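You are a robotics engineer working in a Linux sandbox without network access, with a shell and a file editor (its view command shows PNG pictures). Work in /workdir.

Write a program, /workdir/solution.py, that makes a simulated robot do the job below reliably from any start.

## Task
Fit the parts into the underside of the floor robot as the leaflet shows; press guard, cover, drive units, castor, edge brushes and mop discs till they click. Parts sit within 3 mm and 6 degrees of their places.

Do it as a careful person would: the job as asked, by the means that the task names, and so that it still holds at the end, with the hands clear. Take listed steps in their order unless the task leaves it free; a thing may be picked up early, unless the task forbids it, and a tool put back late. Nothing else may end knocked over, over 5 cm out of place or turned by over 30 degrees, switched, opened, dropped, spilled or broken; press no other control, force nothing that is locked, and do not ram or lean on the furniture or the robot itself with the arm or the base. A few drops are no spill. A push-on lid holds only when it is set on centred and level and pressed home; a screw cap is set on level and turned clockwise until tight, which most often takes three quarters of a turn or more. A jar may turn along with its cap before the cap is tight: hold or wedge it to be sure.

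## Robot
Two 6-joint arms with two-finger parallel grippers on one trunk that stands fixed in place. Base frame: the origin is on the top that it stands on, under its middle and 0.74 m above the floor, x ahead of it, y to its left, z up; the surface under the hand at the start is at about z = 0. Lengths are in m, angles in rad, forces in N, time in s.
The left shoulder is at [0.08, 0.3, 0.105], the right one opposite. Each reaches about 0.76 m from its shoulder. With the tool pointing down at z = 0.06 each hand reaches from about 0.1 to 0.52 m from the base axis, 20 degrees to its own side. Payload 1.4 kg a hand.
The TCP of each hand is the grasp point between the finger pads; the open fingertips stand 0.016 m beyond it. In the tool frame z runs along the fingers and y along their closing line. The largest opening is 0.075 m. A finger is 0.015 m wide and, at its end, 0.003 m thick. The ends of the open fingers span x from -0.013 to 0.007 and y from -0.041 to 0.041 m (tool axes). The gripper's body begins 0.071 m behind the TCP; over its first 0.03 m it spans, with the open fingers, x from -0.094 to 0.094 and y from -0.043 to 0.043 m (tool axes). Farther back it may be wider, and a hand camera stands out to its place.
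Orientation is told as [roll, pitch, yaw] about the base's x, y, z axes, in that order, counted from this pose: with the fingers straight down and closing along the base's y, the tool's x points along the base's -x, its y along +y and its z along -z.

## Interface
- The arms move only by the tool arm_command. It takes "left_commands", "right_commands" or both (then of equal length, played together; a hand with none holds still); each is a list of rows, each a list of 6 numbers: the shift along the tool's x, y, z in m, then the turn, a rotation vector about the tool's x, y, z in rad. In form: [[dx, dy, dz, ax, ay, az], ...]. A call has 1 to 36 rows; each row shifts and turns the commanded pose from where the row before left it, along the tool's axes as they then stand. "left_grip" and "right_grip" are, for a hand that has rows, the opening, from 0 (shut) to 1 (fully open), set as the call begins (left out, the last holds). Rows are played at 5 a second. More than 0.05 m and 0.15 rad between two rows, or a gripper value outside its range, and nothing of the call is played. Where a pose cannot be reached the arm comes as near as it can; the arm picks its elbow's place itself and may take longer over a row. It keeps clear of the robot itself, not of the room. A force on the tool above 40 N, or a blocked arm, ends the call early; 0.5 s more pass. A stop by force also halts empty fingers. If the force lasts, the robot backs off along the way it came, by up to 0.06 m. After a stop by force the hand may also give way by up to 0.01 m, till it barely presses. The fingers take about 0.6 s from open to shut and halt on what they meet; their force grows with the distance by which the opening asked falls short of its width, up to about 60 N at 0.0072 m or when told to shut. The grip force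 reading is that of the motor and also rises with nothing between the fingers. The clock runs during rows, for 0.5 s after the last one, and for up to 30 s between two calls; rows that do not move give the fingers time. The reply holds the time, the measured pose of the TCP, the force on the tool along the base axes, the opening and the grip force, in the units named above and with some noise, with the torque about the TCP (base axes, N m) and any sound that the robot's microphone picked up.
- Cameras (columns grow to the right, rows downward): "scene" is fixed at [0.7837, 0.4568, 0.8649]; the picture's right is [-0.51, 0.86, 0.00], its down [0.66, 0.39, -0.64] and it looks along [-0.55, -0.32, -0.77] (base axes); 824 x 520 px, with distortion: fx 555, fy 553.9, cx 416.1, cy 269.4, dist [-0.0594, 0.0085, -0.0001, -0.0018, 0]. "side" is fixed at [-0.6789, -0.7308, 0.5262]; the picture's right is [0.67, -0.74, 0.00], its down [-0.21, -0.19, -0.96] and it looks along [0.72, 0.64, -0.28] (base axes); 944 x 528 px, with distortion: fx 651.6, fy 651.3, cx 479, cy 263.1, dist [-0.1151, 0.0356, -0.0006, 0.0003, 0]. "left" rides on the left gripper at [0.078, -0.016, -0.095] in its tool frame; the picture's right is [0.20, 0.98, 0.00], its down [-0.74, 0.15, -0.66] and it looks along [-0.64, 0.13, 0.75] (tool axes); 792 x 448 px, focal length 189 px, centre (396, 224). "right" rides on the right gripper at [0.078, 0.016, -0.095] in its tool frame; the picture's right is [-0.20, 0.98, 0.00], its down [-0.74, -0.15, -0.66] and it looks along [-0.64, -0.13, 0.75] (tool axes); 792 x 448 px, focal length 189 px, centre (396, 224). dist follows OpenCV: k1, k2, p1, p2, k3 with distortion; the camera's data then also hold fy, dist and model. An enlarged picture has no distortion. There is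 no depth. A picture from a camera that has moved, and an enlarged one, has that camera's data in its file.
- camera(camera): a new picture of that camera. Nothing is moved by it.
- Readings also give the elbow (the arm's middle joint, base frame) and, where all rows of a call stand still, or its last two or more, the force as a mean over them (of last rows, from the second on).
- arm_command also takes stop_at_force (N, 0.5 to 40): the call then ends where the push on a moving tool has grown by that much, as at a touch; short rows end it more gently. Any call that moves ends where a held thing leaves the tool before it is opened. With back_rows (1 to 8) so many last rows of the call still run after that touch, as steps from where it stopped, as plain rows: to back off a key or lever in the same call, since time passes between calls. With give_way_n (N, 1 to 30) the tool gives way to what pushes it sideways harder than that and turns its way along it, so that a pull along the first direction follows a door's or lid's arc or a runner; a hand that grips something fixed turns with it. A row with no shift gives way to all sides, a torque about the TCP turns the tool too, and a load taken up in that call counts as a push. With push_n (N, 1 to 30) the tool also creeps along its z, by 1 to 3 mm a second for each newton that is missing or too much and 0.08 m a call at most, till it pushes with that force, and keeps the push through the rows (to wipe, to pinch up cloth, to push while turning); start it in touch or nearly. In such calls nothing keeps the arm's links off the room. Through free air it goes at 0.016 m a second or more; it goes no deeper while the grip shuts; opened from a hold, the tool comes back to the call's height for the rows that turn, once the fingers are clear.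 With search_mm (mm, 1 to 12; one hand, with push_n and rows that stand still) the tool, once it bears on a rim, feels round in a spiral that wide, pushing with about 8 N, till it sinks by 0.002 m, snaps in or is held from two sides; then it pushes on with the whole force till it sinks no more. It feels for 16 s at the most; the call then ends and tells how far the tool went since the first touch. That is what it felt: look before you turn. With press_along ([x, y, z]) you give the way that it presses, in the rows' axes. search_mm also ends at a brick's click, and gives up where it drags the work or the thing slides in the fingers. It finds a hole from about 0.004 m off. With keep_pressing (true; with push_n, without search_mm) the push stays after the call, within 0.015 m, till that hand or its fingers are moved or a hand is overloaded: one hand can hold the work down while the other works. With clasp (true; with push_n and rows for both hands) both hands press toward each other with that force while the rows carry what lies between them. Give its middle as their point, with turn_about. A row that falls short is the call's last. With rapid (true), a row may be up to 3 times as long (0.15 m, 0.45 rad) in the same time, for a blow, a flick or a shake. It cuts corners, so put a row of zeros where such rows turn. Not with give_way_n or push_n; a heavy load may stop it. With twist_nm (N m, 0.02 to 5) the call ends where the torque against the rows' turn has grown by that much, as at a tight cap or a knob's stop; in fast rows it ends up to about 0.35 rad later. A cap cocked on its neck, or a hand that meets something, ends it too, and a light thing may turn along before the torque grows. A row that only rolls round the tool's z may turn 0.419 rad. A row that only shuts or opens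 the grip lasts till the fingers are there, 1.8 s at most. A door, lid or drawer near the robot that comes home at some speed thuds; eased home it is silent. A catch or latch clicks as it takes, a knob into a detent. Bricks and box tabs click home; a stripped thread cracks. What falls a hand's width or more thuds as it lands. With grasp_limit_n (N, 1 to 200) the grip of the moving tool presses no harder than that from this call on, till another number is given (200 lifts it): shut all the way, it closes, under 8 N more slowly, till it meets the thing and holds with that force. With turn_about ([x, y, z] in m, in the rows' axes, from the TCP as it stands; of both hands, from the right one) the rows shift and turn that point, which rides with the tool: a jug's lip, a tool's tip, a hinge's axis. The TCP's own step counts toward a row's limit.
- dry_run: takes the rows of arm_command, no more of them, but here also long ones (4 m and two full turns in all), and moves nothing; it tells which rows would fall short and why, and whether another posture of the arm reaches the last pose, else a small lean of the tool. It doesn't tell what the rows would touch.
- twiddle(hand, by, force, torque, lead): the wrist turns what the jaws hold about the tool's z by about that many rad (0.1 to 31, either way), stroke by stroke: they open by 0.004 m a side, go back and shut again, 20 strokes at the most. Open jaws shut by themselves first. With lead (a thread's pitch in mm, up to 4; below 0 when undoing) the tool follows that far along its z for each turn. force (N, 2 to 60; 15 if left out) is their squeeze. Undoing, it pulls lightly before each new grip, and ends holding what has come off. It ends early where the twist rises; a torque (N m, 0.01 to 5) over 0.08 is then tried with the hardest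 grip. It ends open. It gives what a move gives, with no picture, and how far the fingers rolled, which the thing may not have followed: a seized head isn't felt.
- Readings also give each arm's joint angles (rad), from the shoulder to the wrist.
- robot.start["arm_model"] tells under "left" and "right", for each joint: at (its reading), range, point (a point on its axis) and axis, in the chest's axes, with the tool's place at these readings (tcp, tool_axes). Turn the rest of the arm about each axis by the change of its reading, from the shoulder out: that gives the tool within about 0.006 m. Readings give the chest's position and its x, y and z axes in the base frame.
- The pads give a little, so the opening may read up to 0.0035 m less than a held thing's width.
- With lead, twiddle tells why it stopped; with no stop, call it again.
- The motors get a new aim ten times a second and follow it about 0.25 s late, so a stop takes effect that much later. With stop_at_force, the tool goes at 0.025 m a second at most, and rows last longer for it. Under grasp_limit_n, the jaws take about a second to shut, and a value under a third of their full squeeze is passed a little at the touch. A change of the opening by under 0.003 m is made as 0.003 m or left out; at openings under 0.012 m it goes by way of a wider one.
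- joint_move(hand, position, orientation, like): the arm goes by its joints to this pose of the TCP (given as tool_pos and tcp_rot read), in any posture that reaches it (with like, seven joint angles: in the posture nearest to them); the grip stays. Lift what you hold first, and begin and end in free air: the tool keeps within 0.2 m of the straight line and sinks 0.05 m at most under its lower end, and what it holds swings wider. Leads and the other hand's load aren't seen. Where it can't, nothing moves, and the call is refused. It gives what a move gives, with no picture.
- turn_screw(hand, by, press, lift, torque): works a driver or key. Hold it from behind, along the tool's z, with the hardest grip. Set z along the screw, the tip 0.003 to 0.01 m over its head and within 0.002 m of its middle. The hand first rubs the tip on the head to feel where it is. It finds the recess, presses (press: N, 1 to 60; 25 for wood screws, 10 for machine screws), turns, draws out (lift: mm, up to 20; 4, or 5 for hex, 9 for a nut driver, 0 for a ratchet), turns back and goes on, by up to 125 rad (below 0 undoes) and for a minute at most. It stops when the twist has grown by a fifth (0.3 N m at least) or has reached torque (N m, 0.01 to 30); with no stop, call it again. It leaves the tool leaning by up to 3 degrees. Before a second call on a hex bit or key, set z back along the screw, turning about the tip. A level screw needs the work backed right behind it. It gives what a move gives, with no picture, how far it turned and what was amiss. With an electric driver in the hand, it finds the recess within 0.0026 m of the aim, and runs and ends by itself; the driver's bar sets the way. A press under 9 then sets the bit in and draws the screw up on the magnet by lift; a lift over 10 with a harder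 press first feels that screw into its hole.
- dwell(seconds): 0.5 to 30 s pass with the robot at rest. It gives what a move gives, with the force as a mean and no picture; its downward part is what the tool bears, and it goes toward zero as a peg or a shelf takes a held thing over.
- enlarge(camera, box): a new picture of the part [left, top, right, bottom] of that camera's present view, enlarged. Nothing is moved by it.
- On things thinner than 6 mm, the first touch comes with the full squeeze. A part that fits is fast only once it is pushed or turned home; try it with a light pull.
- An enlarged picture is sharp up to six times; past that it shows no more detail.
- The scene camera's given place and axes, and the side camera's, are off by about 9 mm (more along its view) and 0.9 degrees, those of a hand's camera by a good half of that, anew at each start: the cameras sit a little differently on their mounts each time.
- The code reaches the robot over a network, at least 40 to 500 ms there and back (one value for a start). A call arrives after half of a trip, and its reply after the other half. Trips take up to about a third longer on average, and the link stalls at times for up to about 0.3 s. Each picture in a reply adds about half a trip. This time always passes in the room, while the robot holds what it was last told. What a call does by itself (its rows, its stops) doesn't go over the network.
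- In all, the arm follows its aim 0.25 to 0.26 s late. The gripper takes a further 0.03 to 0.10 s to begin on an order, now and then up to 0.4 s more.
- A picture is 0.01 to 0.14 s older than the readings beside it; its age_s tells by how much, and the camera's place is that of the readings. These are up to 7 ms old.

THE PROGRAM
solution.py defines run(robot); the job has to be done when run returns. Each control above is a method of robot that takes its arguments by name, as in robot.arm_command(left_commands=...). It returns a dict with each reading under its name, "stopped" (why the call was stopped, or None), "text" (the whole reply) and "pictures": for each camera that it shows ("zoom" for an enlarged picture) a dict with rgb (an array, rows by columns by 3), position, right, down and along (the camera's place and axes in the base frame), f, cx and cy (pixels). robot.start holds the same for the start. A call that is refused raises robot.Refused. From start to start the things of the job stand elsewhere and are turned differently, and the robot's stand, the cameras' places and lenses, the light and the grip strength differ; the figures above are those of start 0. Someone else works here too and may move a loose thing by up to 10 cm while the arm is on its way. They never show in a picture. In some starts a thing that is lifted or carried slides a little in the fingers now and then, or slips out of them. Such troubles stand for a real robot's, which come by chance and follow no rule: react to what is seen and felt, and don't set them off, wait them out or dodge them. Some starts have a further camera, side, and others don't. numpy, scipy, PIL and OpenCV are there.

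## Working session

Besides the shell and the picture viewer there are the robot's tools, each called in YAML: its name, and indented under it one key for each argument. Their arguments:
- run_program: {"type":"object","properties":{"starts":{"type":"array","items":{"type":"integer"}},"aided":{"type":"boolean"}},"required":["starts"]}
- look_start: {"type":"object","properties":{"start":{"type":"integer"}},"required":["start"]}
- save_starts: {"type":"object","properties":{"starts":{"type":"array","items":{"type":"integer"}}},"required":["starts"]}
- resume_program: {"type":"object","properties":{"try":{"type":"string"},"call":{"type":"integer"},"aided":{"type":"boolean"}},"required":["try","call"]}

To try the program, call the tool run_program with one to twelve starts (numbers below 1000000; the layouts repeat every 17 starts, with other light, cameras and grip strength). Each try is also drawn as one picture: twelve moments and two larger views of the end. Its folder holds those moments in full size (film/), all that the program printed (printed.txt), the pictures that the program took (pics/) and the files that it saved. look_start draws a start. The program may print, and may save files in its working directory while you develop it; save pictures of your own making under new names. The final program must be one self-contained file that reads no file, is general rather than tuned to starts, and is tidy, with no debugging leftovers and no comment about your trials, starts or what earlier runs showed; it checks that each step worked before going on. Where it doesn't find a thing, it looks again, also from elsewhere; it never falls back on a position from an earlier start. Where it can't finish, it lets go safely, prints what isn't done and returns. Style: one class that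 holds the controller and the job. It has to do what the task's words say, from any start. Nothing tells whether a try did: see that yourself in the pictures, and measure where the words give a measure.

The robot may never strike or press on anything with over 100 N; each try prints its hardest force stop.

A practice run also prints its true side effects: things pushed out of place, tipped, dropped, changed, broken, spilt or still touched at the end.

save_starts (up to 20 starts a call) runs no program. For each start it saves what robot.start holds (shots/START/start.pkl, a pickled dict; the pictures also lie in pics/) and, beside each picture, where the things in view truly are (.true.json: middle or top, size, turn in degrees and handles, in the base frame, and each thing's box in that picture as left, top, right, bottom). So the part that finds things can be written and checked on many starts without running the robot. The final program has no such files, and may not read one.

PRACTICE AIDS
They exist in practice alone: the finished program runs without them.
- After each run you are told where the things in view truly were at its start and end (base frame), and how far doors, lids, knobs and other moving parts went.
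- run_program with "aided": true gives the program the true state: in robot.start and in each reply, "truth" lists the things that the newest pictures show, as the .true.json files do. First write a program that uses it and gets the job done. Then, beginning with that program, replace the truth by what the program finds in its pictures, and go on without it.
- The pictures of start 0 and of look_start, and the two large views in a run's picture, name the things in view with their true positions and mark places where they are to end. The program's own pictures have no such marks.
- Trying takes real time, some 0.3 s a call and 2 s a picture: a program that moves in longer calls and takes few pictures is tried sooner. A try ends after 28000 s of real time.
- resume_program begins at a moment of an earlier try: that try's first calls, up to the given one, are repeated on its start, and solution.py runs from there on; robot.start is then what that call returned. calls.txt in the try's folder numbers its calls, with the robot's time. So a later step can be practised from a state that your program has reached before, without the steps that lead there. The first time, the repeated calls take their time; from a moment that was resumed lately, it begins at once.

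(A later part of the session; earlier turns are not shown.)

```bash
cd /workdir && cat dev/src/c_models.py dev/src/d_vision.py
```

```text
# ---------------------------------------------------------------- the things of the job

ALONG_X, LEANING = spin(np.pi / 2, Y_AXIS), spin(np.radians(66), X_AXIS)
DECK_HEIGHT, BOARD_HEIGHT, BOARD_HALF = 74 * MM, 12 * MM, np.array([0.39, 0.16])
POCKETS = {"battery": [(71.65, 37.7, 0, 68)], "roller": [(148.7, 33.75, 0, -2)],
           "dust box": [(66.9, 52.95, 0, -80)], "drive unit": [(29.65, 71.6, x, -4) for x in (108, -108)]}


def deck_shape():
    """The floor robot's underside; x runs along the roller bay and y toward the castor."""
    pieces = [wire(oblong(length, width, 0, x, y), step=1)
              for pockets in POCKETS.values() for length, width, x, y in pockets]
    pieces.append(wire(circle(14.78, 0, 0, 116), step=1))
    for side in (1, -1):
        pieces += [wire(circle(2.9, 0.1, side * 127 * np.cos(a), 127 * np.sin(a), 10), step=-1)
                   for a in np.radians([64, 22, -25, -75])]
        pieces += [wire(oblong(12.15, 14.1, 0.1, side * 32, 111), step=-1),
                   lathe([(7.6, 0), (7.6, 9.7)], [NONE, WHITE, WHITE], side * 69, -82, 16),
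                   lathe([(5.0, 0), (5.0, 9.4)], NONE, side * 84, 83, 10)]
    return shape(*pieces, lathe([(136.55, -18.8), (136.55, -1.05), (135.85, -0.05)],
                                [WHITE, NONE, NONE, NONE], sides=96, spacing=9),
                 patch([circle(r, sides=24) for r in (45, 90, 115, 130)], SLATE),
                 patch(circle(152, -62, sides=48), GREEN))


def disc_shape():
    return shape(wire(circle(136, sides=72), step=1), patch([circle(r, sides=24) for r in (45, 90, 115, 128)], SLATE))


def board_shape():
    return shape(wire(oblong(774, 314, 12), spacing=8),
                 patch([oblong(x, y, 12) for x in (400, 560, 750) for y in (60, 180, 295)], GREEN))


def leaflet_shape():
    """The leaning sheet; its foot runs along x and it leans toward y."""
    return shape(solid([carry(LEANING, oblong(420, 290, z, y=145)) for z in (-2, 0)], WHITE, spacing=10))


def roller_shape(vanes=True):
    pieces = [block(12, 32.55, 0, 21.9, GREY, x=x, bevel=1.5, spacing=2.0) for x in (67.9, -67.9)]
    core = [(11.8, -62), (11.8, 62)] if vanes else [(13.5, x) for x in (-62, -31, 0, 31, 62)]
    pieces.append(lathe(core, [NONE] + [ORANGE] * (len(core) - 1) + [NONE], sides=16,
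                        place=shift(z=16.2) @ ALONG_X, edges=not vanes))
    for number, half in product(range(-2, 3), (-1, 1)) if vanes else ():
        stations = np.sort(half * np.linspace(0, 59.1, 4))
        angles = np.radians(54.6 + 60 * number - 33.8 * np.abs(stations) / 59.1)
        rings = [carry(shift(z=16.2) @ spin(-a, X_AXIS) @ ALONG_X, oblong(4.3, 3.2, x, x=-13))
                 for x, a in zip(stations, angles)]
        pieces.append(solid(rings, BLACK if number % 2 else WHITE, spacing=10, opaque=False))
    return shape(*pieces)


def frame_shape(outer, inner, height, paint, bevel, inside=NONE):
    """A body whose top is a rim around an opening."""
    body = block(*outer, 0, height, [NONE, paint, NONE], bevel=bevel)
    rim = wire(oblong(*np.add(outer, inner) / 2, height), spacing=10)["points"] / MM
    middle = [oblong(*np.multiply(inner, share), height - 1) for share in (0.25, 0.5, 0.75)]
    return shape(body, wire(oblong(*inner, height)), patch(rim, paint),
                 *([patch(middle, inside)] if inside else []))


def drive_shape():
    axle = shift(z=29) @ ALONG_X
    hubs = [piece for side in (1, -1) for piece in (
        wire(carry(axle, circle(15.1, side * 9.1)), side * X_AXIS),
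        patch([(side * 9.1, y, 38) for y in (-8, -3, 3, 8)], WHITE, side * X_AXIS),
        patch([(side * 9.1, 19 * np.sin(a), 29 + 19 * np.cos(a)) for a in np.linspace(-1.1, 1.1, 7)],
              BLACK, side * X_AXIS))]
    return shape(block(28.8, 70.7, 0, 33.8, GREY, bevel=1.3), *hubs,
                 lathe([(23.5, -9), (23.5, 9)], [NONE, BLACK, NONE], place=axle, edges=False))


def castor_shape():
    return shape(lathe([(12.9, 0), (14.3, 1.4), (14.3, 32.9), (13.3, 33.9)], BLACK),
                 lathe([(11.5, 33.9), (10.8, 39), (8.4, 43), (4, 45.8)], WHITE))


def brush_shape():
    return shape(lathe([(12.1, 0), (12.1, 20.1), (10.05, 22.1)], ORANGE, spacing=2.0))


def mop_shape():
    return shape(lathe([(28.1, 0.5), (28.6, 11.9), (28.6, 17.9), (25.6, 20.9)], [WHITE, WHITE, SKY, SKY, SKY]))


def hand_shape(opening):
    """What the hand's own camera sees of the fingers and their rail, a little oversize."""
    def section(side, z, back, thickness):
        return oblong(6.5 - back, thickness + 2.5, z, (6.5 + back) / 2, side * (opening / MM + thickness) / 2)

    stations = [(-100, -75, 27), (-48, -64, 27), (-12, -30, 8.5), (17.5, -5, 2.5)]
    return shape(block(100, 130, -110, -60, BLACK, x=-44), *(
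        solid([section(side, *station) for station in part], BLACK, edges=False)
        for side in (1, -1) for part in (stations[:3], stations[2:])))


# ---------------------------------------------------------------- pictures

# Log red/green, log blue/green and log brightness of each paint, less those of the green board.
PAINT_MEANS = np.array([(0, 0, 0), (0.82, -0.37, 0.05), (-0.36, 0.7, -0.05), (-0.16, 0.45, 0.16),
                        (0.15, 0.18, 0.1), (0.175, 0.19, -0.17), (0.18, 0.15, -0.78), (0.19, 0.12, 0.5),
                        (0, 0, -0.1), (0.105, 0.135, 0.02)], np.float32)
PAINT_SIGMAS = np.array([(99, 99, 99), (0.16, 0.24, 0.5), (0.27, 0.2, 0.6), (0.09, 0.07, 0.33),
                         (0.04, 0.04, 0.45), (0.035, 0.03, 0.28), (0.055, 0.05, 0.36), (0.04, 0.035, 0.42),
                         (0.035, 0.035, 0.35), (0.04, 0.05, 0.22)], np.float32)
TINT_AXES = np.array([(1, 0, 1 / 3), (-1, -1, 1 / 3), (0, 1, 1 / 3)], np.float32)


def tint(colours):
    return np.log(colours.astype(np.float32) + 8) @ TINT_AXES


def likeness(tints, paints):
    return (1 + np.sum(((tints - PAINT_MEANS[paints]) / PAINT_SIGMAS[paints]) ** 2, -1) / 12) ** -3


def board_tint(pictures):
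    """The tint of the green board in one camera's pictures, or None if it does not show."""
    tints = np.concatenate([tint(cv2.blur(p["rgb"], (5, 5))[::4, ::4]).reshape(-1, 3) for p in pictures])
    green = tints[(tints[:, 0] + tints[:, 1] < -0.24) & (tints[:, :2] < -0.02).all(1)]
    return np.median(green, 0) if len(green) > 200 else None


def camera_pose(picture):
    axes = np.stack([picture["right"], picture["down"], picture["along"]], 1)
    return pose(Rotation.from_matrix(axes).as_matrix(), picture["position"])


def make_view(picture, place, blockers=(), balance=None):
    """A picture taken from place. blockers: (hulls, pose) pairs that stand in front of things."""
    return Record(image=cv2.GaussianBlur(picture["rgb"], (0, 0), 0.7), pose=place, f=picture["f"],
                  middle=np.array([picture["cx"], picture["cy"]]) - 0.5, blockers=list(blockers),
                  balance=balance, cache={})


def altered(view, **changes):
    return Record(**{**vars(view), **changes})


def pixels(view, local):
    """Pixels of points in the camera's axes, and which of them lie in the picture."""
    spots = local[..., :2] / np.maximum(local[..., 2:], 0.01) * view.f + view.middle
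    height, width = view.image.shape[:2]
    inside = (spots > 3).all(-1) & (spots[..., 0] < width - 4) & (spots[..., 1] < height - 4)
    return spots, inside & (local[..., 2] > 0.02)


def blocked(view, points):
    out = np.zeros(len(points), bool)
    for hulls, place in view.blockers:
        out |= hidden(points, view.pose[:3, 3], hulls, place)
    return out


def visible_edges(model, place, view, most=400):
    edges = outline(model, carry(inverse(place), view.pose[:3, 3]))
    world = carry(place, edges.points)
    keep = np.flatnonzero(pixels(view, carry(inverse(view.pose), world))[1])
    keep = keep[~blocked(view, world[keep])]
    keep = keep[np.linspace(0, len(keep) - 1, min(most, len(keep))).astype(int)]
    return Record(**{key: value[keep] for key, value in vars(edges).items()})


def edge_lines(view, relative, edges):
    """Edge points in the camera's axes, their pixels and their normals in the picture."""
    local = carry(relative, edges.points)
    way = edges.tangents @ np.swapaxes(relative[..., :3, :3], -1, -2)
    way = unit(way[..., :2] * local[..., 2:] - local[..., :2] * way[..., 2:])
    return local, pixels(view, local)[0], way[..., ::-1] * [-1, 1]


def edge_candidates(view, spots, normals, edges, reach):
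    """Offsets and strengths of the brightness steps along each edge point's normal."""
    steps = np.arange(-reach - 3, reach + 4)
    line = spots[:, None] + steps[:, None] * normals[:, None]
    aside = (normals[:, ::-1] * [1.5, -1.5])[:, None]
    profile = sum(cv2.remap(view.image, (line + k * aside).astype(np.float32), None, cv2.INTER_LINEAR,
                            borderMode=cv2.BORDER_REPLICATE).astype(np.float32) for k in (-1, 0, 1)) / 3
    change = profile[:, 3:-1] - profile[:, 1:-3]
    size = norm(change)
    before, here, after = size[:, :-2], size[:, 1:-1], size[:, 2:]
    strength = here / (norm(profile[:, 3:-3]) + 25)
    peak = (here >= before) & (here > after) & (strength > 0.04)
    peak &= change[:, 1:-1].sum(2) * edges.step[:, None] >= 0
    offsets = steps[3:-3] + 0.5 * (before - after) / np.minimum(before - 2 * here + after, -1e-6)
    strength = np.where(peak, np.minimum(strength / 0.2, 1.0), 0.0)
    if view.balance is not None:
        for side, colours in enumerate((profile[:, :-6], profile[:, 6:])):
            strength *= 0.2 + 0.8 * likeness(tint(colours) - view.balance, edges.paints[:, side, None])
    return np.where(peak, offsets, 0.0), strength


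def match_edges(view, place, edges, blur, pivot):
    """For each edge point: how far its edge is off (pixels), how sure, and the Jacobian."""
    relative = inverse(view.pose) @ place
    local, spots, normals = edge_lines(view, relative, edges)
    offsets, strength = edge_candidates(view, spots, normals, edges, int(2.5 * blur + 2))
    chance = strength * np.exp(-0.5 * (offsets / blur) ** 2)
    rows, best = np.arange(len(spots)), chance.argmax(1)
    slope = np.c_[normals, -np.sum(normals * local[:, :2], 1) / local[:, 2]] * view.f / local[:, 2:]
    slope = slope @ view.pose[:3, :3].T
    lever = (edges.points - pivot) @ place[:3, :3].T
    return offsets[rows, best], chance[rows, best] / (chance.sum(1) + 0.1), np.c_[slope, cross(lever, slope)]


def refine(model, place, views, prior, blurs=(4, 3, 2, 1.5, 1, 1), anchor=None):
    """Fits the model's edges to the views. prior: information about the step from anchor."""
    anchor = place if anchor is None else anchor
    found = Record(pose=place, support=0.0, count=0, information=prior)
    for stage, blur in enumerate(blurs):
        if stage % 3 == 0:
            seen = [(view, edges) for view in views
                    for edges in [visible_edges(model, found.pose, view)] if len(edges.points) > 5]
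        if not seen:
            break
        weights = np.concatenate([edges.weight for _, edges in seen])
        for _ in range(2):
            offset, sure, jacobian = map(np.concatenate, zip(*(
                match_edges(view, found.pose, edges, blur, model.centre) for view, edges in seen)))
            scaled = jacobian.T * (sure * weights / (2.0 * blur ** 2))
            information = scaled @ jacobian + prior
            step = np.linalg.solve(information, scaled @ offset + prior @ gap(found.pose, anchor, model.centre))
            found = Record(pose=nudge(found.pose, step, model.centre), count=len(sure),
                           support=np.average(sure, weights=weights), information=information)
    return found


def view_tints(view):
    if "tints" not in view.cache:
        view.cache["tints"] = tint(cv2.GaussianBlur(view.image, (0, 0), 1.2)) - view.balance
    return view.cache["tints"]


def edge_distances(view):
    """For eight directions, each pixel's distance to the nearest edge that faces that way."""
    if "distances" not in view.cache:
        smooth = cv2.GaussianBlur(np.log(view.image.astype(np.float32) + 20), (0, 0), 0.9)
        dx, dy = cv2.Sobel(smooth, -1, 1, 0), cv2.Sobel(smooth, -1, 0, 1)
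        xx, yy, xy = (np.einsum("ijk,ijk->ij", a, b) for a, b in ((dx, dx), (dy, dy), (dx, dy)))
        angle, size = 0.5 * np.arctan2(2 * xy, xx - yy), 1000 * np.sqrt(np.hypot(xx - yy, 2 * xy))
        thin = cv2.Canny(*((size * f(angle)).astype(np.int16) for f in (np.cos, np.sin)), 170, 300, L2gradient=True)
        sector = np.where(thin > 0, np.floor(angle * 8 / np.pi).astype(np.int8) % 8, -1)
        view.cache["distances"] = np.stack([np.minimum(cv2.distanceTransform(
            ((sector != k) & (sector != (k - 1) % 8)).astype(np.uint8), cv2.DIST_L2, 3) * 3, 255).astype(np.uint8)
            for k in range(8)])
    return view.cache["distances"]


def visible_skin(model, place, view, most=80):
    eye = carry(inverse(place), view.pose[:3, 3])
    keep = np.flatnonzero(np.sum(unit(eye - model.skin) * model.skin_normals, 1) > 0.2)
    keep = keep[np.linspace(0, len(keep) - 1, min(most, len(keep))).astype(int)]
    keep = keep[~hidden(model.skin[keep], eye, model.hulls) & ~blocked(view, carry(place, model.skin[keep]))]
    return model.skin[keep], model.skin_paints[keep]


def rate_colours(model, middle, poses, views, most=80):
    """How well the colours in the views bear out poses that lie around middle."""
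    total, count = np.zeros((2, len(poses)))
    for view in views:
        points, paints = visible_skin(model, middle, view, most)
        spots, inside = pixels(view, carry((inverse(view.pose) @ poses).astype(np.float32), points))
        x, y = np.moveaxis(np.rint(spots * inside[..., None]).astype(int), -1, 0)
        total += (likeness(view_tints(view)[y, x], paints) * inside).sum(1)
        count += inside.sum(1)
    return total / (0.7 * count + 0.3 * count.max() + 4)


def rate_edges(model, middle, poses, views, blur):
    """How well the edges in the views bear them out, to within blur (m)."""
    total, count = np.zeros((2, len(poses)))
    for view in views:
        edges = visible_edges(model, middle, view, 120)
        local, spots, normals = edge_lines(view, (inverse(view.pose) @ poses).astype(np.float32), edges)
        inside = pixels(view, local)[1]
        x, y = np.moveaxis(np.rint(spots * inside[..., None]).astype(int), -1, 0)
        sector = np.rint(np.arctan2(normals[..., 1], normals[..., 0]) * 8 / np.pi).astype(int) % 8
        off = edge_distances(view)[sector, y, x] / 3 / (1 + blur * view.f / np.maximum(local[..., 2], 0.02))
        total += (np.exp(-0.5 * off ** 2) * inside) @ edges.weight
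        count += inside @ edges.weight
    return total / (0.7 * count + 0.3 * count.max() + 4)


def rate(model, middle, poses, views, blur):
    return rate_colours(model, middle, poses, views), rate_edges(model, middle, poses, views, blur)


def prospects(model, stances, spots, views, blur, count):
    """The best few poses, apart from each other, out of all stances at all spots, with their ratings."""
    views = [altered(view, blockers=[]) for view in views]
    middle, places = shift(*spots.mean(0)), pose(position=spots)
    colours = np.max([rate_colours(model, middle @ stance, places @ stance, views, 30)
                      for stance in stances[::len(stances) // 5 + 1]], 0)
    places = places[np.argsort(-colours)[:200]] if colours.max() > 0.2 else places[:0]
    found = []
    if len(places):
        scores = np.array([np.prod(rate(model, middle @ stance, places @ stance, views, blur), 0) for stance in stances])
        for _ in range(count):
            stance, place = np.unravel_index(scores.argmax(), scores.shape)
            found.append((places[place] @ stances[stance], scores[stance, place]))
            alike = norm(gap(stances[stance], stances)[:, 3:]) < 0.5
            scores[np.ix_(alike, norm(places[:, :3, 3] - places[place, :3, 3]) < 0.025)] = 0.0
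    return found


def anneal(model, start, covariance, views, rounds=6, count=160):
    """The best pose that a shrinking random search around start comes upon, and its rating."""
    random = np.random.default_rng(0)
    scale = np.r_[1, 1, 1, [0.6 * model.radius] * 3]
    precision = np.linalg.inv(covariance)
    mean, spread_now = np.zeros(6), covariance
    for _ in range(rounds):
        steps = mean + np.vstack([np.zeros(6), random.multivariate_normal(np.zeros(6), spread_now, count)])
        blur = max(0.3 * norm(np.sqrt(np.diag(spread_now)) * scale), 0.7 * MM)
        poses = nudge(start, steps, model.centre)
        score = np.mean(rate(model, poses[0], poses, views, blur), 0)
        order = np.argsort(0.003 * np.sum(steps @ precision * steps, 1) - score)[:count // 12]
        mean = np.average(steps[order], 0, np.arange(len(order), 0, -1) ** 2)
        spread_now = 0.7 * np.cov(steps[order].T) + 0.15 * spread_now
    return Record(pose=poses[order[0]], score=score[order[0]])


def locate(model, start, covariance, views, coarse=True):
    """Search, then edge fit. quality is the product of the colour and edge ratings."""
    guess = anneal(model, start, covariance, views).pose if coarse else start
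    found = refine(model, guess, views, np.linalg.inv(covariance), (6, 4, 3, 2, 1.5, 1, 1), start)
    found.colour, found.edge = (float(r[0]) for r in rate(model, found.pose, found.pose[None], views, 0.4 * MM))
    found.quality = np.sqrt(found.colour) * found.edge
    return found
```

```bash
cd /workdir && cat dev/src/e_arm.py dev/src/f_parts.py
```

```text
# ---------------------------------------------------------------- arms

JOINT_LIMITS = np.array([[-2.583, -1.535, 0.035, -1.535, 0.035, -2.059],
                         [3.019, 2.059, 3.054, 1.535, 3.106, 2.059]])
WRIST = np.array([-0.044, 0.0, -0.1663])
UPPER_ARM, FOREARM, KINK = 0.264, np.hypot(0.245, 0.06), np.arctan2(0.06, 0.245)
ERROR_SIGMAS = np.r_[0.04, 0.02, 0.02, 0.04, 0.04, 0.04,    # joint zeros
                     0.03, 0.03, 0.012,                     # place of the shoulder
                     [0.004] * 3, [0.007] * 3,              # camera mount
                     [0.008] * 3]                           # sag of the three pitch joints


def links(side, q):
    """Poses of the six links and of the tool, for one or many sets of joint angles."""
    offsets = [(0.06, 0.3 * side, 0), (0.02, 0, 0.105), (0, 0, UPPER_ARM), (-0.06, 0, 0.245), (0, 0, 0.074), (0, 0, 0)]
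    axes = [-side * Z_AXIS, Y_AXIS, Y_AXIS, Y_AXIS, -side * X_AXIS, Y_AXIS]
    frames, frame = [], np.eye(4)
    for angle, offset, axis in zip(np.moveaxis(q, -1, 0), offsets, axes):
        frame = frame @ shift(*offset) @ spin(angle, axis)
        frames.append(frame)
    return frames + [frame @ spin(side * np.pi / 2, X_AXIS) @ shift(*-WRIST)]


def joint_angles(side, tools):
    """Elbow-up joint angles for tool poses, and how far they are from any limit (rad)."""
    x, y, z = np.moveaxis(carry(tools, WRIST) - [0.06, 0.3 * side, 0.105], -1, 0)
    heading = np.arctan2(y, x)
    local = spin(-heading)[..., :3, :3] @ tools[..., :3, :3]
    yaw = np.arccos(np.clip(-side * local[..., 1, 2], -1, 1))
    pitch = np.arctan2(local[..., 0, 2], local[..., 2, 2]) % (2 * np.pi)
    normal = np.stack([np.cos(pitch), 0 * pitch, -np.sin(pitch)], -1)
    roll = np.arctan2(side * np.sum(normal * local[..., 1], -1), np.sum(normal * local[..., 0], -1))
    out, up = np.hypot(x, y) - 0.02 - 0.074 * np.sin(pitch), z - 0.074 * np.cos(pitch)
    stretch = (out ** 2 + up ** 2 - UPPER_ARM ** 2 - FOREARM ** 2) / (2 * UPPER_ARM * FOREARM)
    bend = np.arccos(np.clip(stretch, -1, 1))
    shoulder = np.arctan2(out, up) - np.arctan2(FOREARM * np.sin(bend), UPPER_ARM + FOREARM * np.cos(bend))
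    q = np.stack([-side * heading, shoulder, bend + KINK, pitch - shoulder - bend - KINK, yaw, roll], -1)
    slack = np.minimum(q - JOINT_LIMITS[0], JOINT_LIMITS[1] - q).min(-1)
    return q, np.minimum(slack, np.minimum((bend - 0.35) / 3, np.sin(yaw) - 0.3))


def bending(q, errors):
    """How far the true joint angles are from the read ones."""
    fore = q[..., 1] + q[..., 2] - KINK
    levers = np.stack([np.sin(q[..., 1]), np.sin(fore), np.sin(fore + KINK + q[..., 3])], -1)
    torques = np.cumsum(levers[..., ::-1] * [0.3, 0.5, 0.7], -1)[..., ::-1]
    return errors[:6] + np.insert(torques * errors[15:], [0, 3, 3], 0.0, axis=-1)


def true_links(arm, q, errors=None):
    errors = arm.errors if errors is None else errors
    return [shift(*errors[6:9]) @ frame for frame in links(arm.side, q + bending(q, errors))]


def true_tool(arm, q):
    return true_links(arm, q)[-1]


def mount(arm, errors=None):
    """The camera's pose in the tool's axes."""
    errors = arm.errors if errors is None else errors
    return nudge(arm.given_mount, errors[9:15])


def true_camera(arm, q, errors=None):
    return true_links(arm, q, errors)[-1] @ mount(arm, errors)


def solve(arm, tools):
    """The joint readings at which the tool truly has these poses, and their slack."""
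    bent, slack = joint_angles(arm.side, shift(*-arm.errors[6:9]) @ tools)
    q = bent - bending(bent - bending(bent, arm.errors), arm.errors)
    return q, np.minimum(slack, np.minimum(q - JOINT_LIMITS[0], JOINT_LIMITS[1] - q).min(-1))


def camera_jacobian(arm, q, point):
    """How a point that is fixed to the camera moves and turns with the arm's errors."""
    camera = true_camera(arm, q)
    pivot = carry(inverse(camera), point)
    return np.stack([gap(camera, true_camera(arm, q, arm.errors + step), pivot) / 1e-6
                     for step in 1e-6 * np.eye(len(arm.errors))], 1)


def calibrate(arm):
    """Fits the arm's errors to the camera poses that its pictures gave."""
    readings = np.array([s.q for s in arm.sightings])
    cameras = np.array([s.camera for s in arm.sightings])
    weights = np.array([s.weight for s in arm.sightings])

    def misfit(errors):
        steps = (weights @ gap(cameras, true_camera(arm, readings, errors))[..., None])[..., 0]
        return np.r_[(steps / (1 + (norm(steps)[:, None] / 4) ** 2) ** 0.25).ravel(), errors / ERROR_SIGMAS]

    best = least_squares(misfit, arm.errors, x_scale=ERROR_SIGMAS)
    arm.errors, arm.covariance = best.x, np.linalg.inv(best.jac.T @ best.jac)


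def rows_through(start, poses):
    """Rows for arm_command that lead from start through the poses."""
    steps = inverse(np.concatenate([[start], poses[:-1]])) @ poses
    return np.c_[steps[:, :3, 3], rotvec(steps[:, :3, :3])]


# ---------------------------------------------------------------- room for the arms

def bulk(length, width, low, high, x=0.0, y=0.0, rounded=0.0):
    """An obstacle (in mm): a box whose upright edges may be rounded."""
    return Record(pose=shift(x * MM, y * MM, (low + high) / 2 * MM), rounded=rounded * MM,
                  half=np.array([length, width, high - low]) * MM / 2)


def drum(radius, low, high, x=0.0, y=0.0):
    return bulk(2 * radius, 2 * radius, low, high, x, y, radius)


def placed(bulks, place):
    return [Record(pose=place @ b.pose, half=b.half, rounded=b.rounded) for b in bulks]


def distance(points, body):
    local = np.abs((points - body.pose[:3, 3]) @ body.pose[:3, :3]) - body.half
    flat = local[:, :2] + body.rounded
    outside = np.c_[norm(np.maximum(flat, 0)) + np.minimum(flat.max(1), 0) - body.rounded, local[:, 2]]
    return norm(np.maximum(outside, 0)) + np.minimum(outside.max(1), 0)


def clearances(centres, radii, bulks, enough=0.03):
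    """For each ball, the gap to the table or the nearest obstacle, up to what is enough."""
    points, radii = centres.reshape(-1, 3), np.broadcast_to(radii, centres.shape[:-1]).ravel()
    gaps = np.minimum(points[:, 2] - radii, enough)
    x, y, z = np.ascontiguousarray(points.T)
    reach = radii + enough
    for body in bulks:
        middle, size = body.pose[:3, 3], np.abs(body.pose[:3, :3]) @ body.half
        near = np.flatnonzero(z - reach < middle[2] + size[2])
        for along, axis in ((y, 1), (x, 0)):
            near = near[np.abs(along[near] - middle[axis]) < size[axis] + reach[near]]
        gaps[near] = np.minimum(gaps[near], distance(points[near], body) - radii[near])
    return gaps.reshape(centres.shape[:-1])


def finger_balls():
    """Balls (x, y, z, radius) that fill a finger whose inner face is y = 0."""
    balls = []
    for z, count in ((14.5, 3), (10, 3), (4, 3), (-3, 3), (-11, 4), (-21, 4), (-33, 4), (-47, 4), (-58, 4)):
        radius = np.interp(z, [-50, -12, 16], [12.5, 4, 1.4])
        back = np.interp(z, [-60, -38, -10, 12, 16], [-88, -50, -26, -7, -5.5])
        balls += [(x, radius, z, radius) for x in np.linspace(back + radius, 5.5 - radius, count)]
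    return np.array(balls) * MM


FINGER_BALLS = finger_balls()
PALM_BALLS = MM * np.array(
    [(x, y, -93, 22) for x in (-72, -44, -16) for y in (-21, 21)]
    + [(x, y, -77, 6) for x in (-88, 0) for y in (-40, 0, 40)]
    + [(-44, 0, -128, 35), (-44, 0, -166, 38), (15, 0, -130, 14), (45, 0, -119, 14)])
LINK_BALLS = {1: [(0, 0, z, 42) for z in (190, 264)], 2: [(-60, 0, z, 38) for z in (40, 110, 180, 245)],
              3: [(-40, 0, 74, 45), (-65, 0, 74, 38)]}


def arm_balls(arm, q, opening, load=()):
    """Centres and radii of balls that fill the arm; the fingers come first, then the load."""
    frames = true_links(arm, q)
    finger = FINGER_BALLS + [0, opening / 2, 0, 0]
    hand = np.vstack([finger, finger * [1, -1, 1, 1], np.reshape(load, (-1, 4)), PALM_BALLS,
                      np.r_[arm.given_mount[:3, 3] + [7 * MM, 0, -9 * MM], 19 * MM]])
    groups = [(frames[-1], hand)] + [(frames[k], np.array(balls) * MM) for k, balls in LINK_BALLS.items()]
    return (np.concatenate([carry(frame, balls[:, :3]) for frame, balls in groups], -2),
            np.concatenate([balls[:, 3] for _, balls in groups]))


# ---------------------------------------------------------------- the parts and how they are held

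LYING, CROSSWISE = spin(np.pi / 2, X_AXIS), [spin(-np.pi / 2)]
PINCH, FULL_OPENING = 10 * MM, 75 * MM


def grip_of(tool, width, leeway=8 * MM, cost=0.0, seats=False, snug=None):
    """A tool pose in a part's axes. snug: what becomes of it as the jaws square the part.

    leeway: the room on either side of the part between the open fingers. seats: whether it serves to fit the part.
    """
    opening = min(width + 2 * leeway, FULL_OPENING)
    return Record(pose=tool, snug=tool if snug is None else snug, width=width, opening=opening, seats=seats,
                  cost=cost + 0.4 * (opening - width < 6 * MM))


def grips(width, height, leans, frames=(np.eye(4),), seats=True):
    """Grips that pinch a part at a height (in mm) along the y of each frame, leaning about that line."""
    out = []
    for lean, frame in product(np.radians(leans), frames):
        rise = max(0.0, 6 * np.cos(lean) + 5.5 * abs(np.sin(lean)) - 6) if abs(lean) < 0.6 else 0.0
        tool = shift(z=(height + rise) * MM) @ frame @ pose(TOOL_DOWN) @ spin(lean, Y_AXIS) @ shift(z=-PINCH)
        out.append(grip_of(tool, width * MM, seats=seats))
    return out


def rough_grips(kind, up):
    """Arrays of grips that take a part askew, off centre or another way across."""
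    size, count = kind.model.high - kind.model.low, 12 if kind.round else 4
    frames = np.concatenate([spin(np.arange(count) * 2 * np.pi / count), [LYING, inverse(LYING)]])
    widths = np.abs(frames[:, :3, 1]) @ size
    widths[:count] = size[0] if kind.round else widths[:count]
    which, lean, roll, skew, offset, rise = np.array(list(product(
        np.flatnonzero(widths < 72 * MM), range(0, 360, 10), (0, 5, -5, 10, -10, 20, -20, 30, -30),
        (0, 12, -12, 24, -24), (0,) if kind.round else (0, 0.3, -0.3, 0.6, -0.6), (MM, 4 * MM)))).T
    frames, widths = frames[which.astype(int), :3, :3], widths[which.astype(int)].round(4)
    points = np.where(which[:, None] < count, carry(kind.grips[0].pose, PINCH * Z_AXIS), kind.model.centre)
    points = points + frames[:, :, 0] * size * offset[:, None] / 2 + np.outer(rise, up)
    poses, snug = (pose(frames @ TOOL_DOWN @ Rotation.from_euler("YXZ", angles, degrees=True).as_matrix(), points)
                   @ shift(z=-PINCH) for angles in (np.c_[lean, roll, skew], np.outer(lean, X_AXIS)))
    pads = [points + poses[:, :3, 1] * side * widths[:, None] / 2 for side in (1, -1)]
    keep = np.max([np.min([distance(pad, body) for body in kind.bulks], 0) for pad in pads], 0) < MM
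    costs = 1.0 + (roll / 25) ** 2 + (skew / 20) ** 2 + 2 * offset ** 2 + 30 * rise
    return Record(poses=poses[keep], snug=snug[keep], widths=widths[keep], costs=costs[keep])


def part_kind(name, model, bulks, holds, seats, mouth, turns=2, clicks=False, lying=None, span=5, sketch=None):
    """seats: (x, y, z) of the part's foot on the deck. mouth: the height over the deck at which it enters.

    turns: how many ways round it fits.
    lying: the turn that lays it on its side. span: the opening of the fingertips that press on its top.
    """
    ways = np.array(list(product(np.linspace(-1, 1, 5), (-1.0, 0.0, 1.0), (-1.0, 1.0))))
    rims = np.c_[unit(ways[:, :2]), ways[:, 2]]
    corners = np.concatenate([carry(b.pose, b.half * (rims if b.rounded else ways)) for b in bulks])
    return Record(name=name, model=model, sketch=sketch or model, bulks=bulks, grips=holds, corners=corners,
                  seats=[shift(*np.multiply(seat, MM)) for seat in seats], mouth=(mouth - seats[0][2]) * MM, turns=turns,
                  clicks=clicks, lying=lying, sides=[np.eye(4)] + [spin(np.pi)] * (turns == 1) + [lying] * (lying is not None), span=span * MM, round=turns > 2,
                  height=model.high[2],
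                  release=max(0.0, 2 * MM - seats[0][2] * MM - carry(holds[0].pose, [0, 0, 16 * MM])[2]))


def part_kinds():
    """The kinds of parts in the order of the leaflet."""
    slight = (0, 10, -10, 20, -20, 30, -30)
    steep = [sign * lean for lean in (40, 45, 50, 70, 90, 110) for sign in (1, -1)]
    pair = (1, -1)
    return [
        part_kind("brush roller", roller_shape(), [bulk(148, 33, 0, 31)], grips(31, 16.5, slight, spin([0, np.pi])),
                  [(0, -2, -14)], 0, turns=1, sketch=roller_shape(vanes=False)),
        part_kind("roller guard", frame_shape((164.1, 48.45), (123.3, 35), 12.9, GREY, 0.0), [bulk(164, 49, 0, 13)],
                  grips(49, 9.5, slight), [(0, -2, 0)], 8, clicks=True, span=39),
        part_kind("battery", shape(block(70.7, 36.7, 0, 31.8, NAVY, bevel=1.0)), [bulk(71, 37, 0, 32)],
                  grips(37, 21, slight), [(0, 68, -24)], 0, span=15),
        part_kind("battery cover", shape(block(79.8, 45.85, 0, 11.8, SLATE, bevel=0.5)), [bulk(80, 46, 0, 12)],
                  grips(46, 9, slight), [(0, 68, 0)], 8, clicks=True, span=20),
        part_kind("drive unit", drive_shape(), [bulk(29, 71, 0, 34), bulk(18, 44, 34, 53)],
                  grips(29, 22, slight, CROSSWISE) + grips(71, 21, steep, seats=False)
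                  + grips(52.5, 26, (70, 90, 110, -70, -90, -110), [LYING], seats=False),
                  [(108 * side, -4, -24) for side in pair], 0, clicks=True, lying=ALONG_X),
        part_kind("castor", castor_shape(), [drum(14.5, 0, 46)],
                  grips(29, 22, slight, CROSSWISE) + grips(29, 22, steep, CROSSWISE, seats=False),
                  [(0, 116, -24)], 0, turns=24, clicks=True, lying=LYING),
        part_kind("dust box", frame_shape((65.7, 51.7), (60.95, 46.75), 33.6, CLEAR, 0.2, CLEAR), [bulk(66, 52, 0, 34)],
                  grips(52, 23, slight), [(0, -80, -24)], 0, span=46.5),
        part_kind("filter", frame_shape((58.7, 44.6), (51.8, 37.3), 18.5, ORANGE, 1.1, WHITE), [bulk(59, 45, 0, 19)],
                  grips(45, 15, slight), [(0, -80, 0)], 10, span=38),
        part_kind("edge brush", brush_shape(), [drum(12, 0, 22), drum(36, 0, 6)], grips(24, 16, slight),
                  [(84 * side, 83, 0) for side in pair], 10.5, turns=24, clicks=True),
        part_kind("mop disc", mop_shape(), [drum(28.5, 0, 21)], grips(57, 13, slight),
                  [(69 * side, -82, 0) for side in pair], 10, turns=24, clicks=True)]


DECK_BULKS = [drum(140, -62, 0)] + [drum(r, 0, 12, side * x, y) for side in (1, -1)
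                                    for r, x, y in ((8, 69, -82), (5, 84, 83))]
STAND_BULKS = [drum(52, 0, 42), drum(42, 0, 105), drum(27, 0, 900)] + [
    body for y in (300, -300) for body in (drum(42, 0, 70, 60, y), drum(55, 65, 140, 60, y), bulk(76, 204, 0, 5, 60, y))]


def spins(kind):
    return spin(np.arange(kind.turns) * 2 * np.pi / kind.turns)


def resting(kind, side, yaws):
    """The part on one of its sides at several yaws, with its middle over the origin and its foot at height 0."""
    return spin(yaws) @ shift(*-carry(side, kind.model.centre)[:2], -carry(side, kind.model.corners)[:, 2].min()) @ side


def overlap(one, other):
    """Whether two things, each with a kind and a pose, take up the same space."""
    middle = one.kind.model.centre
    core = middle + np.multiply.outer([0.0, 0.3, 0.6], one.kind.corners[:30] - middle).reshape(-1, 3)
    return distance(carry(one.pose, core), placed(other.kind.bulks, other.pose)[0]).min() < 0


def yaw_of(place):
    return np.arctan2(place[1, 0], place[0, 0])


def level(place, height):
    """The same place and yaw, lying flat at a height."""
    return shift(place[0, 3], place[1, 3], height) @ spin(yaw_of(place))


def tilt_of(place):
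    return np.arccos(np.clip(place[..., 2, 2], -1, 1))


def raised(poses, height):
    return shift(z=height) @ poses


def upward(tool):
    """The direction nearest to straight up in which open fingers slide off what is between them."""
    return unit(Z_AXIS - tool[..., 2, 1:2] * tool[..., :3, 1])


def cheapest_carries(costs, goals, most=4):
    """The holds (arm, place, way round, grip), two a carry, that lead from place 0 to a goal."""
    ways, best = costs.argmin(2), costs.min(2)
    remaining = [np.full(best.shape[1], np.inf)]
    remaining[0][goals] = 0.0
    for _ in range(most):
        onward = (best + remaining[-1][:, None]).min(1, keepdims=True)
        remaining.append(np.minimum(remaining[-1], (best + onward + 1.0).min((0, 2))))
    total, holds, place = remaining.pop()[0], [], 0
    while np.isfinite(total) and place not in goals:
        onward = best + remaining.pop()[:, None]
        arm, grip = np.unravel_index((best[:, place] + onward.min(1)).argmin(), best[:, place].shape)
        target = onward[arm, :, grip].argmin()
        holds += [(arm, k, ways[arm, k, grip], grip) for k in (place, target)]
        place = target
    return total, holds
```

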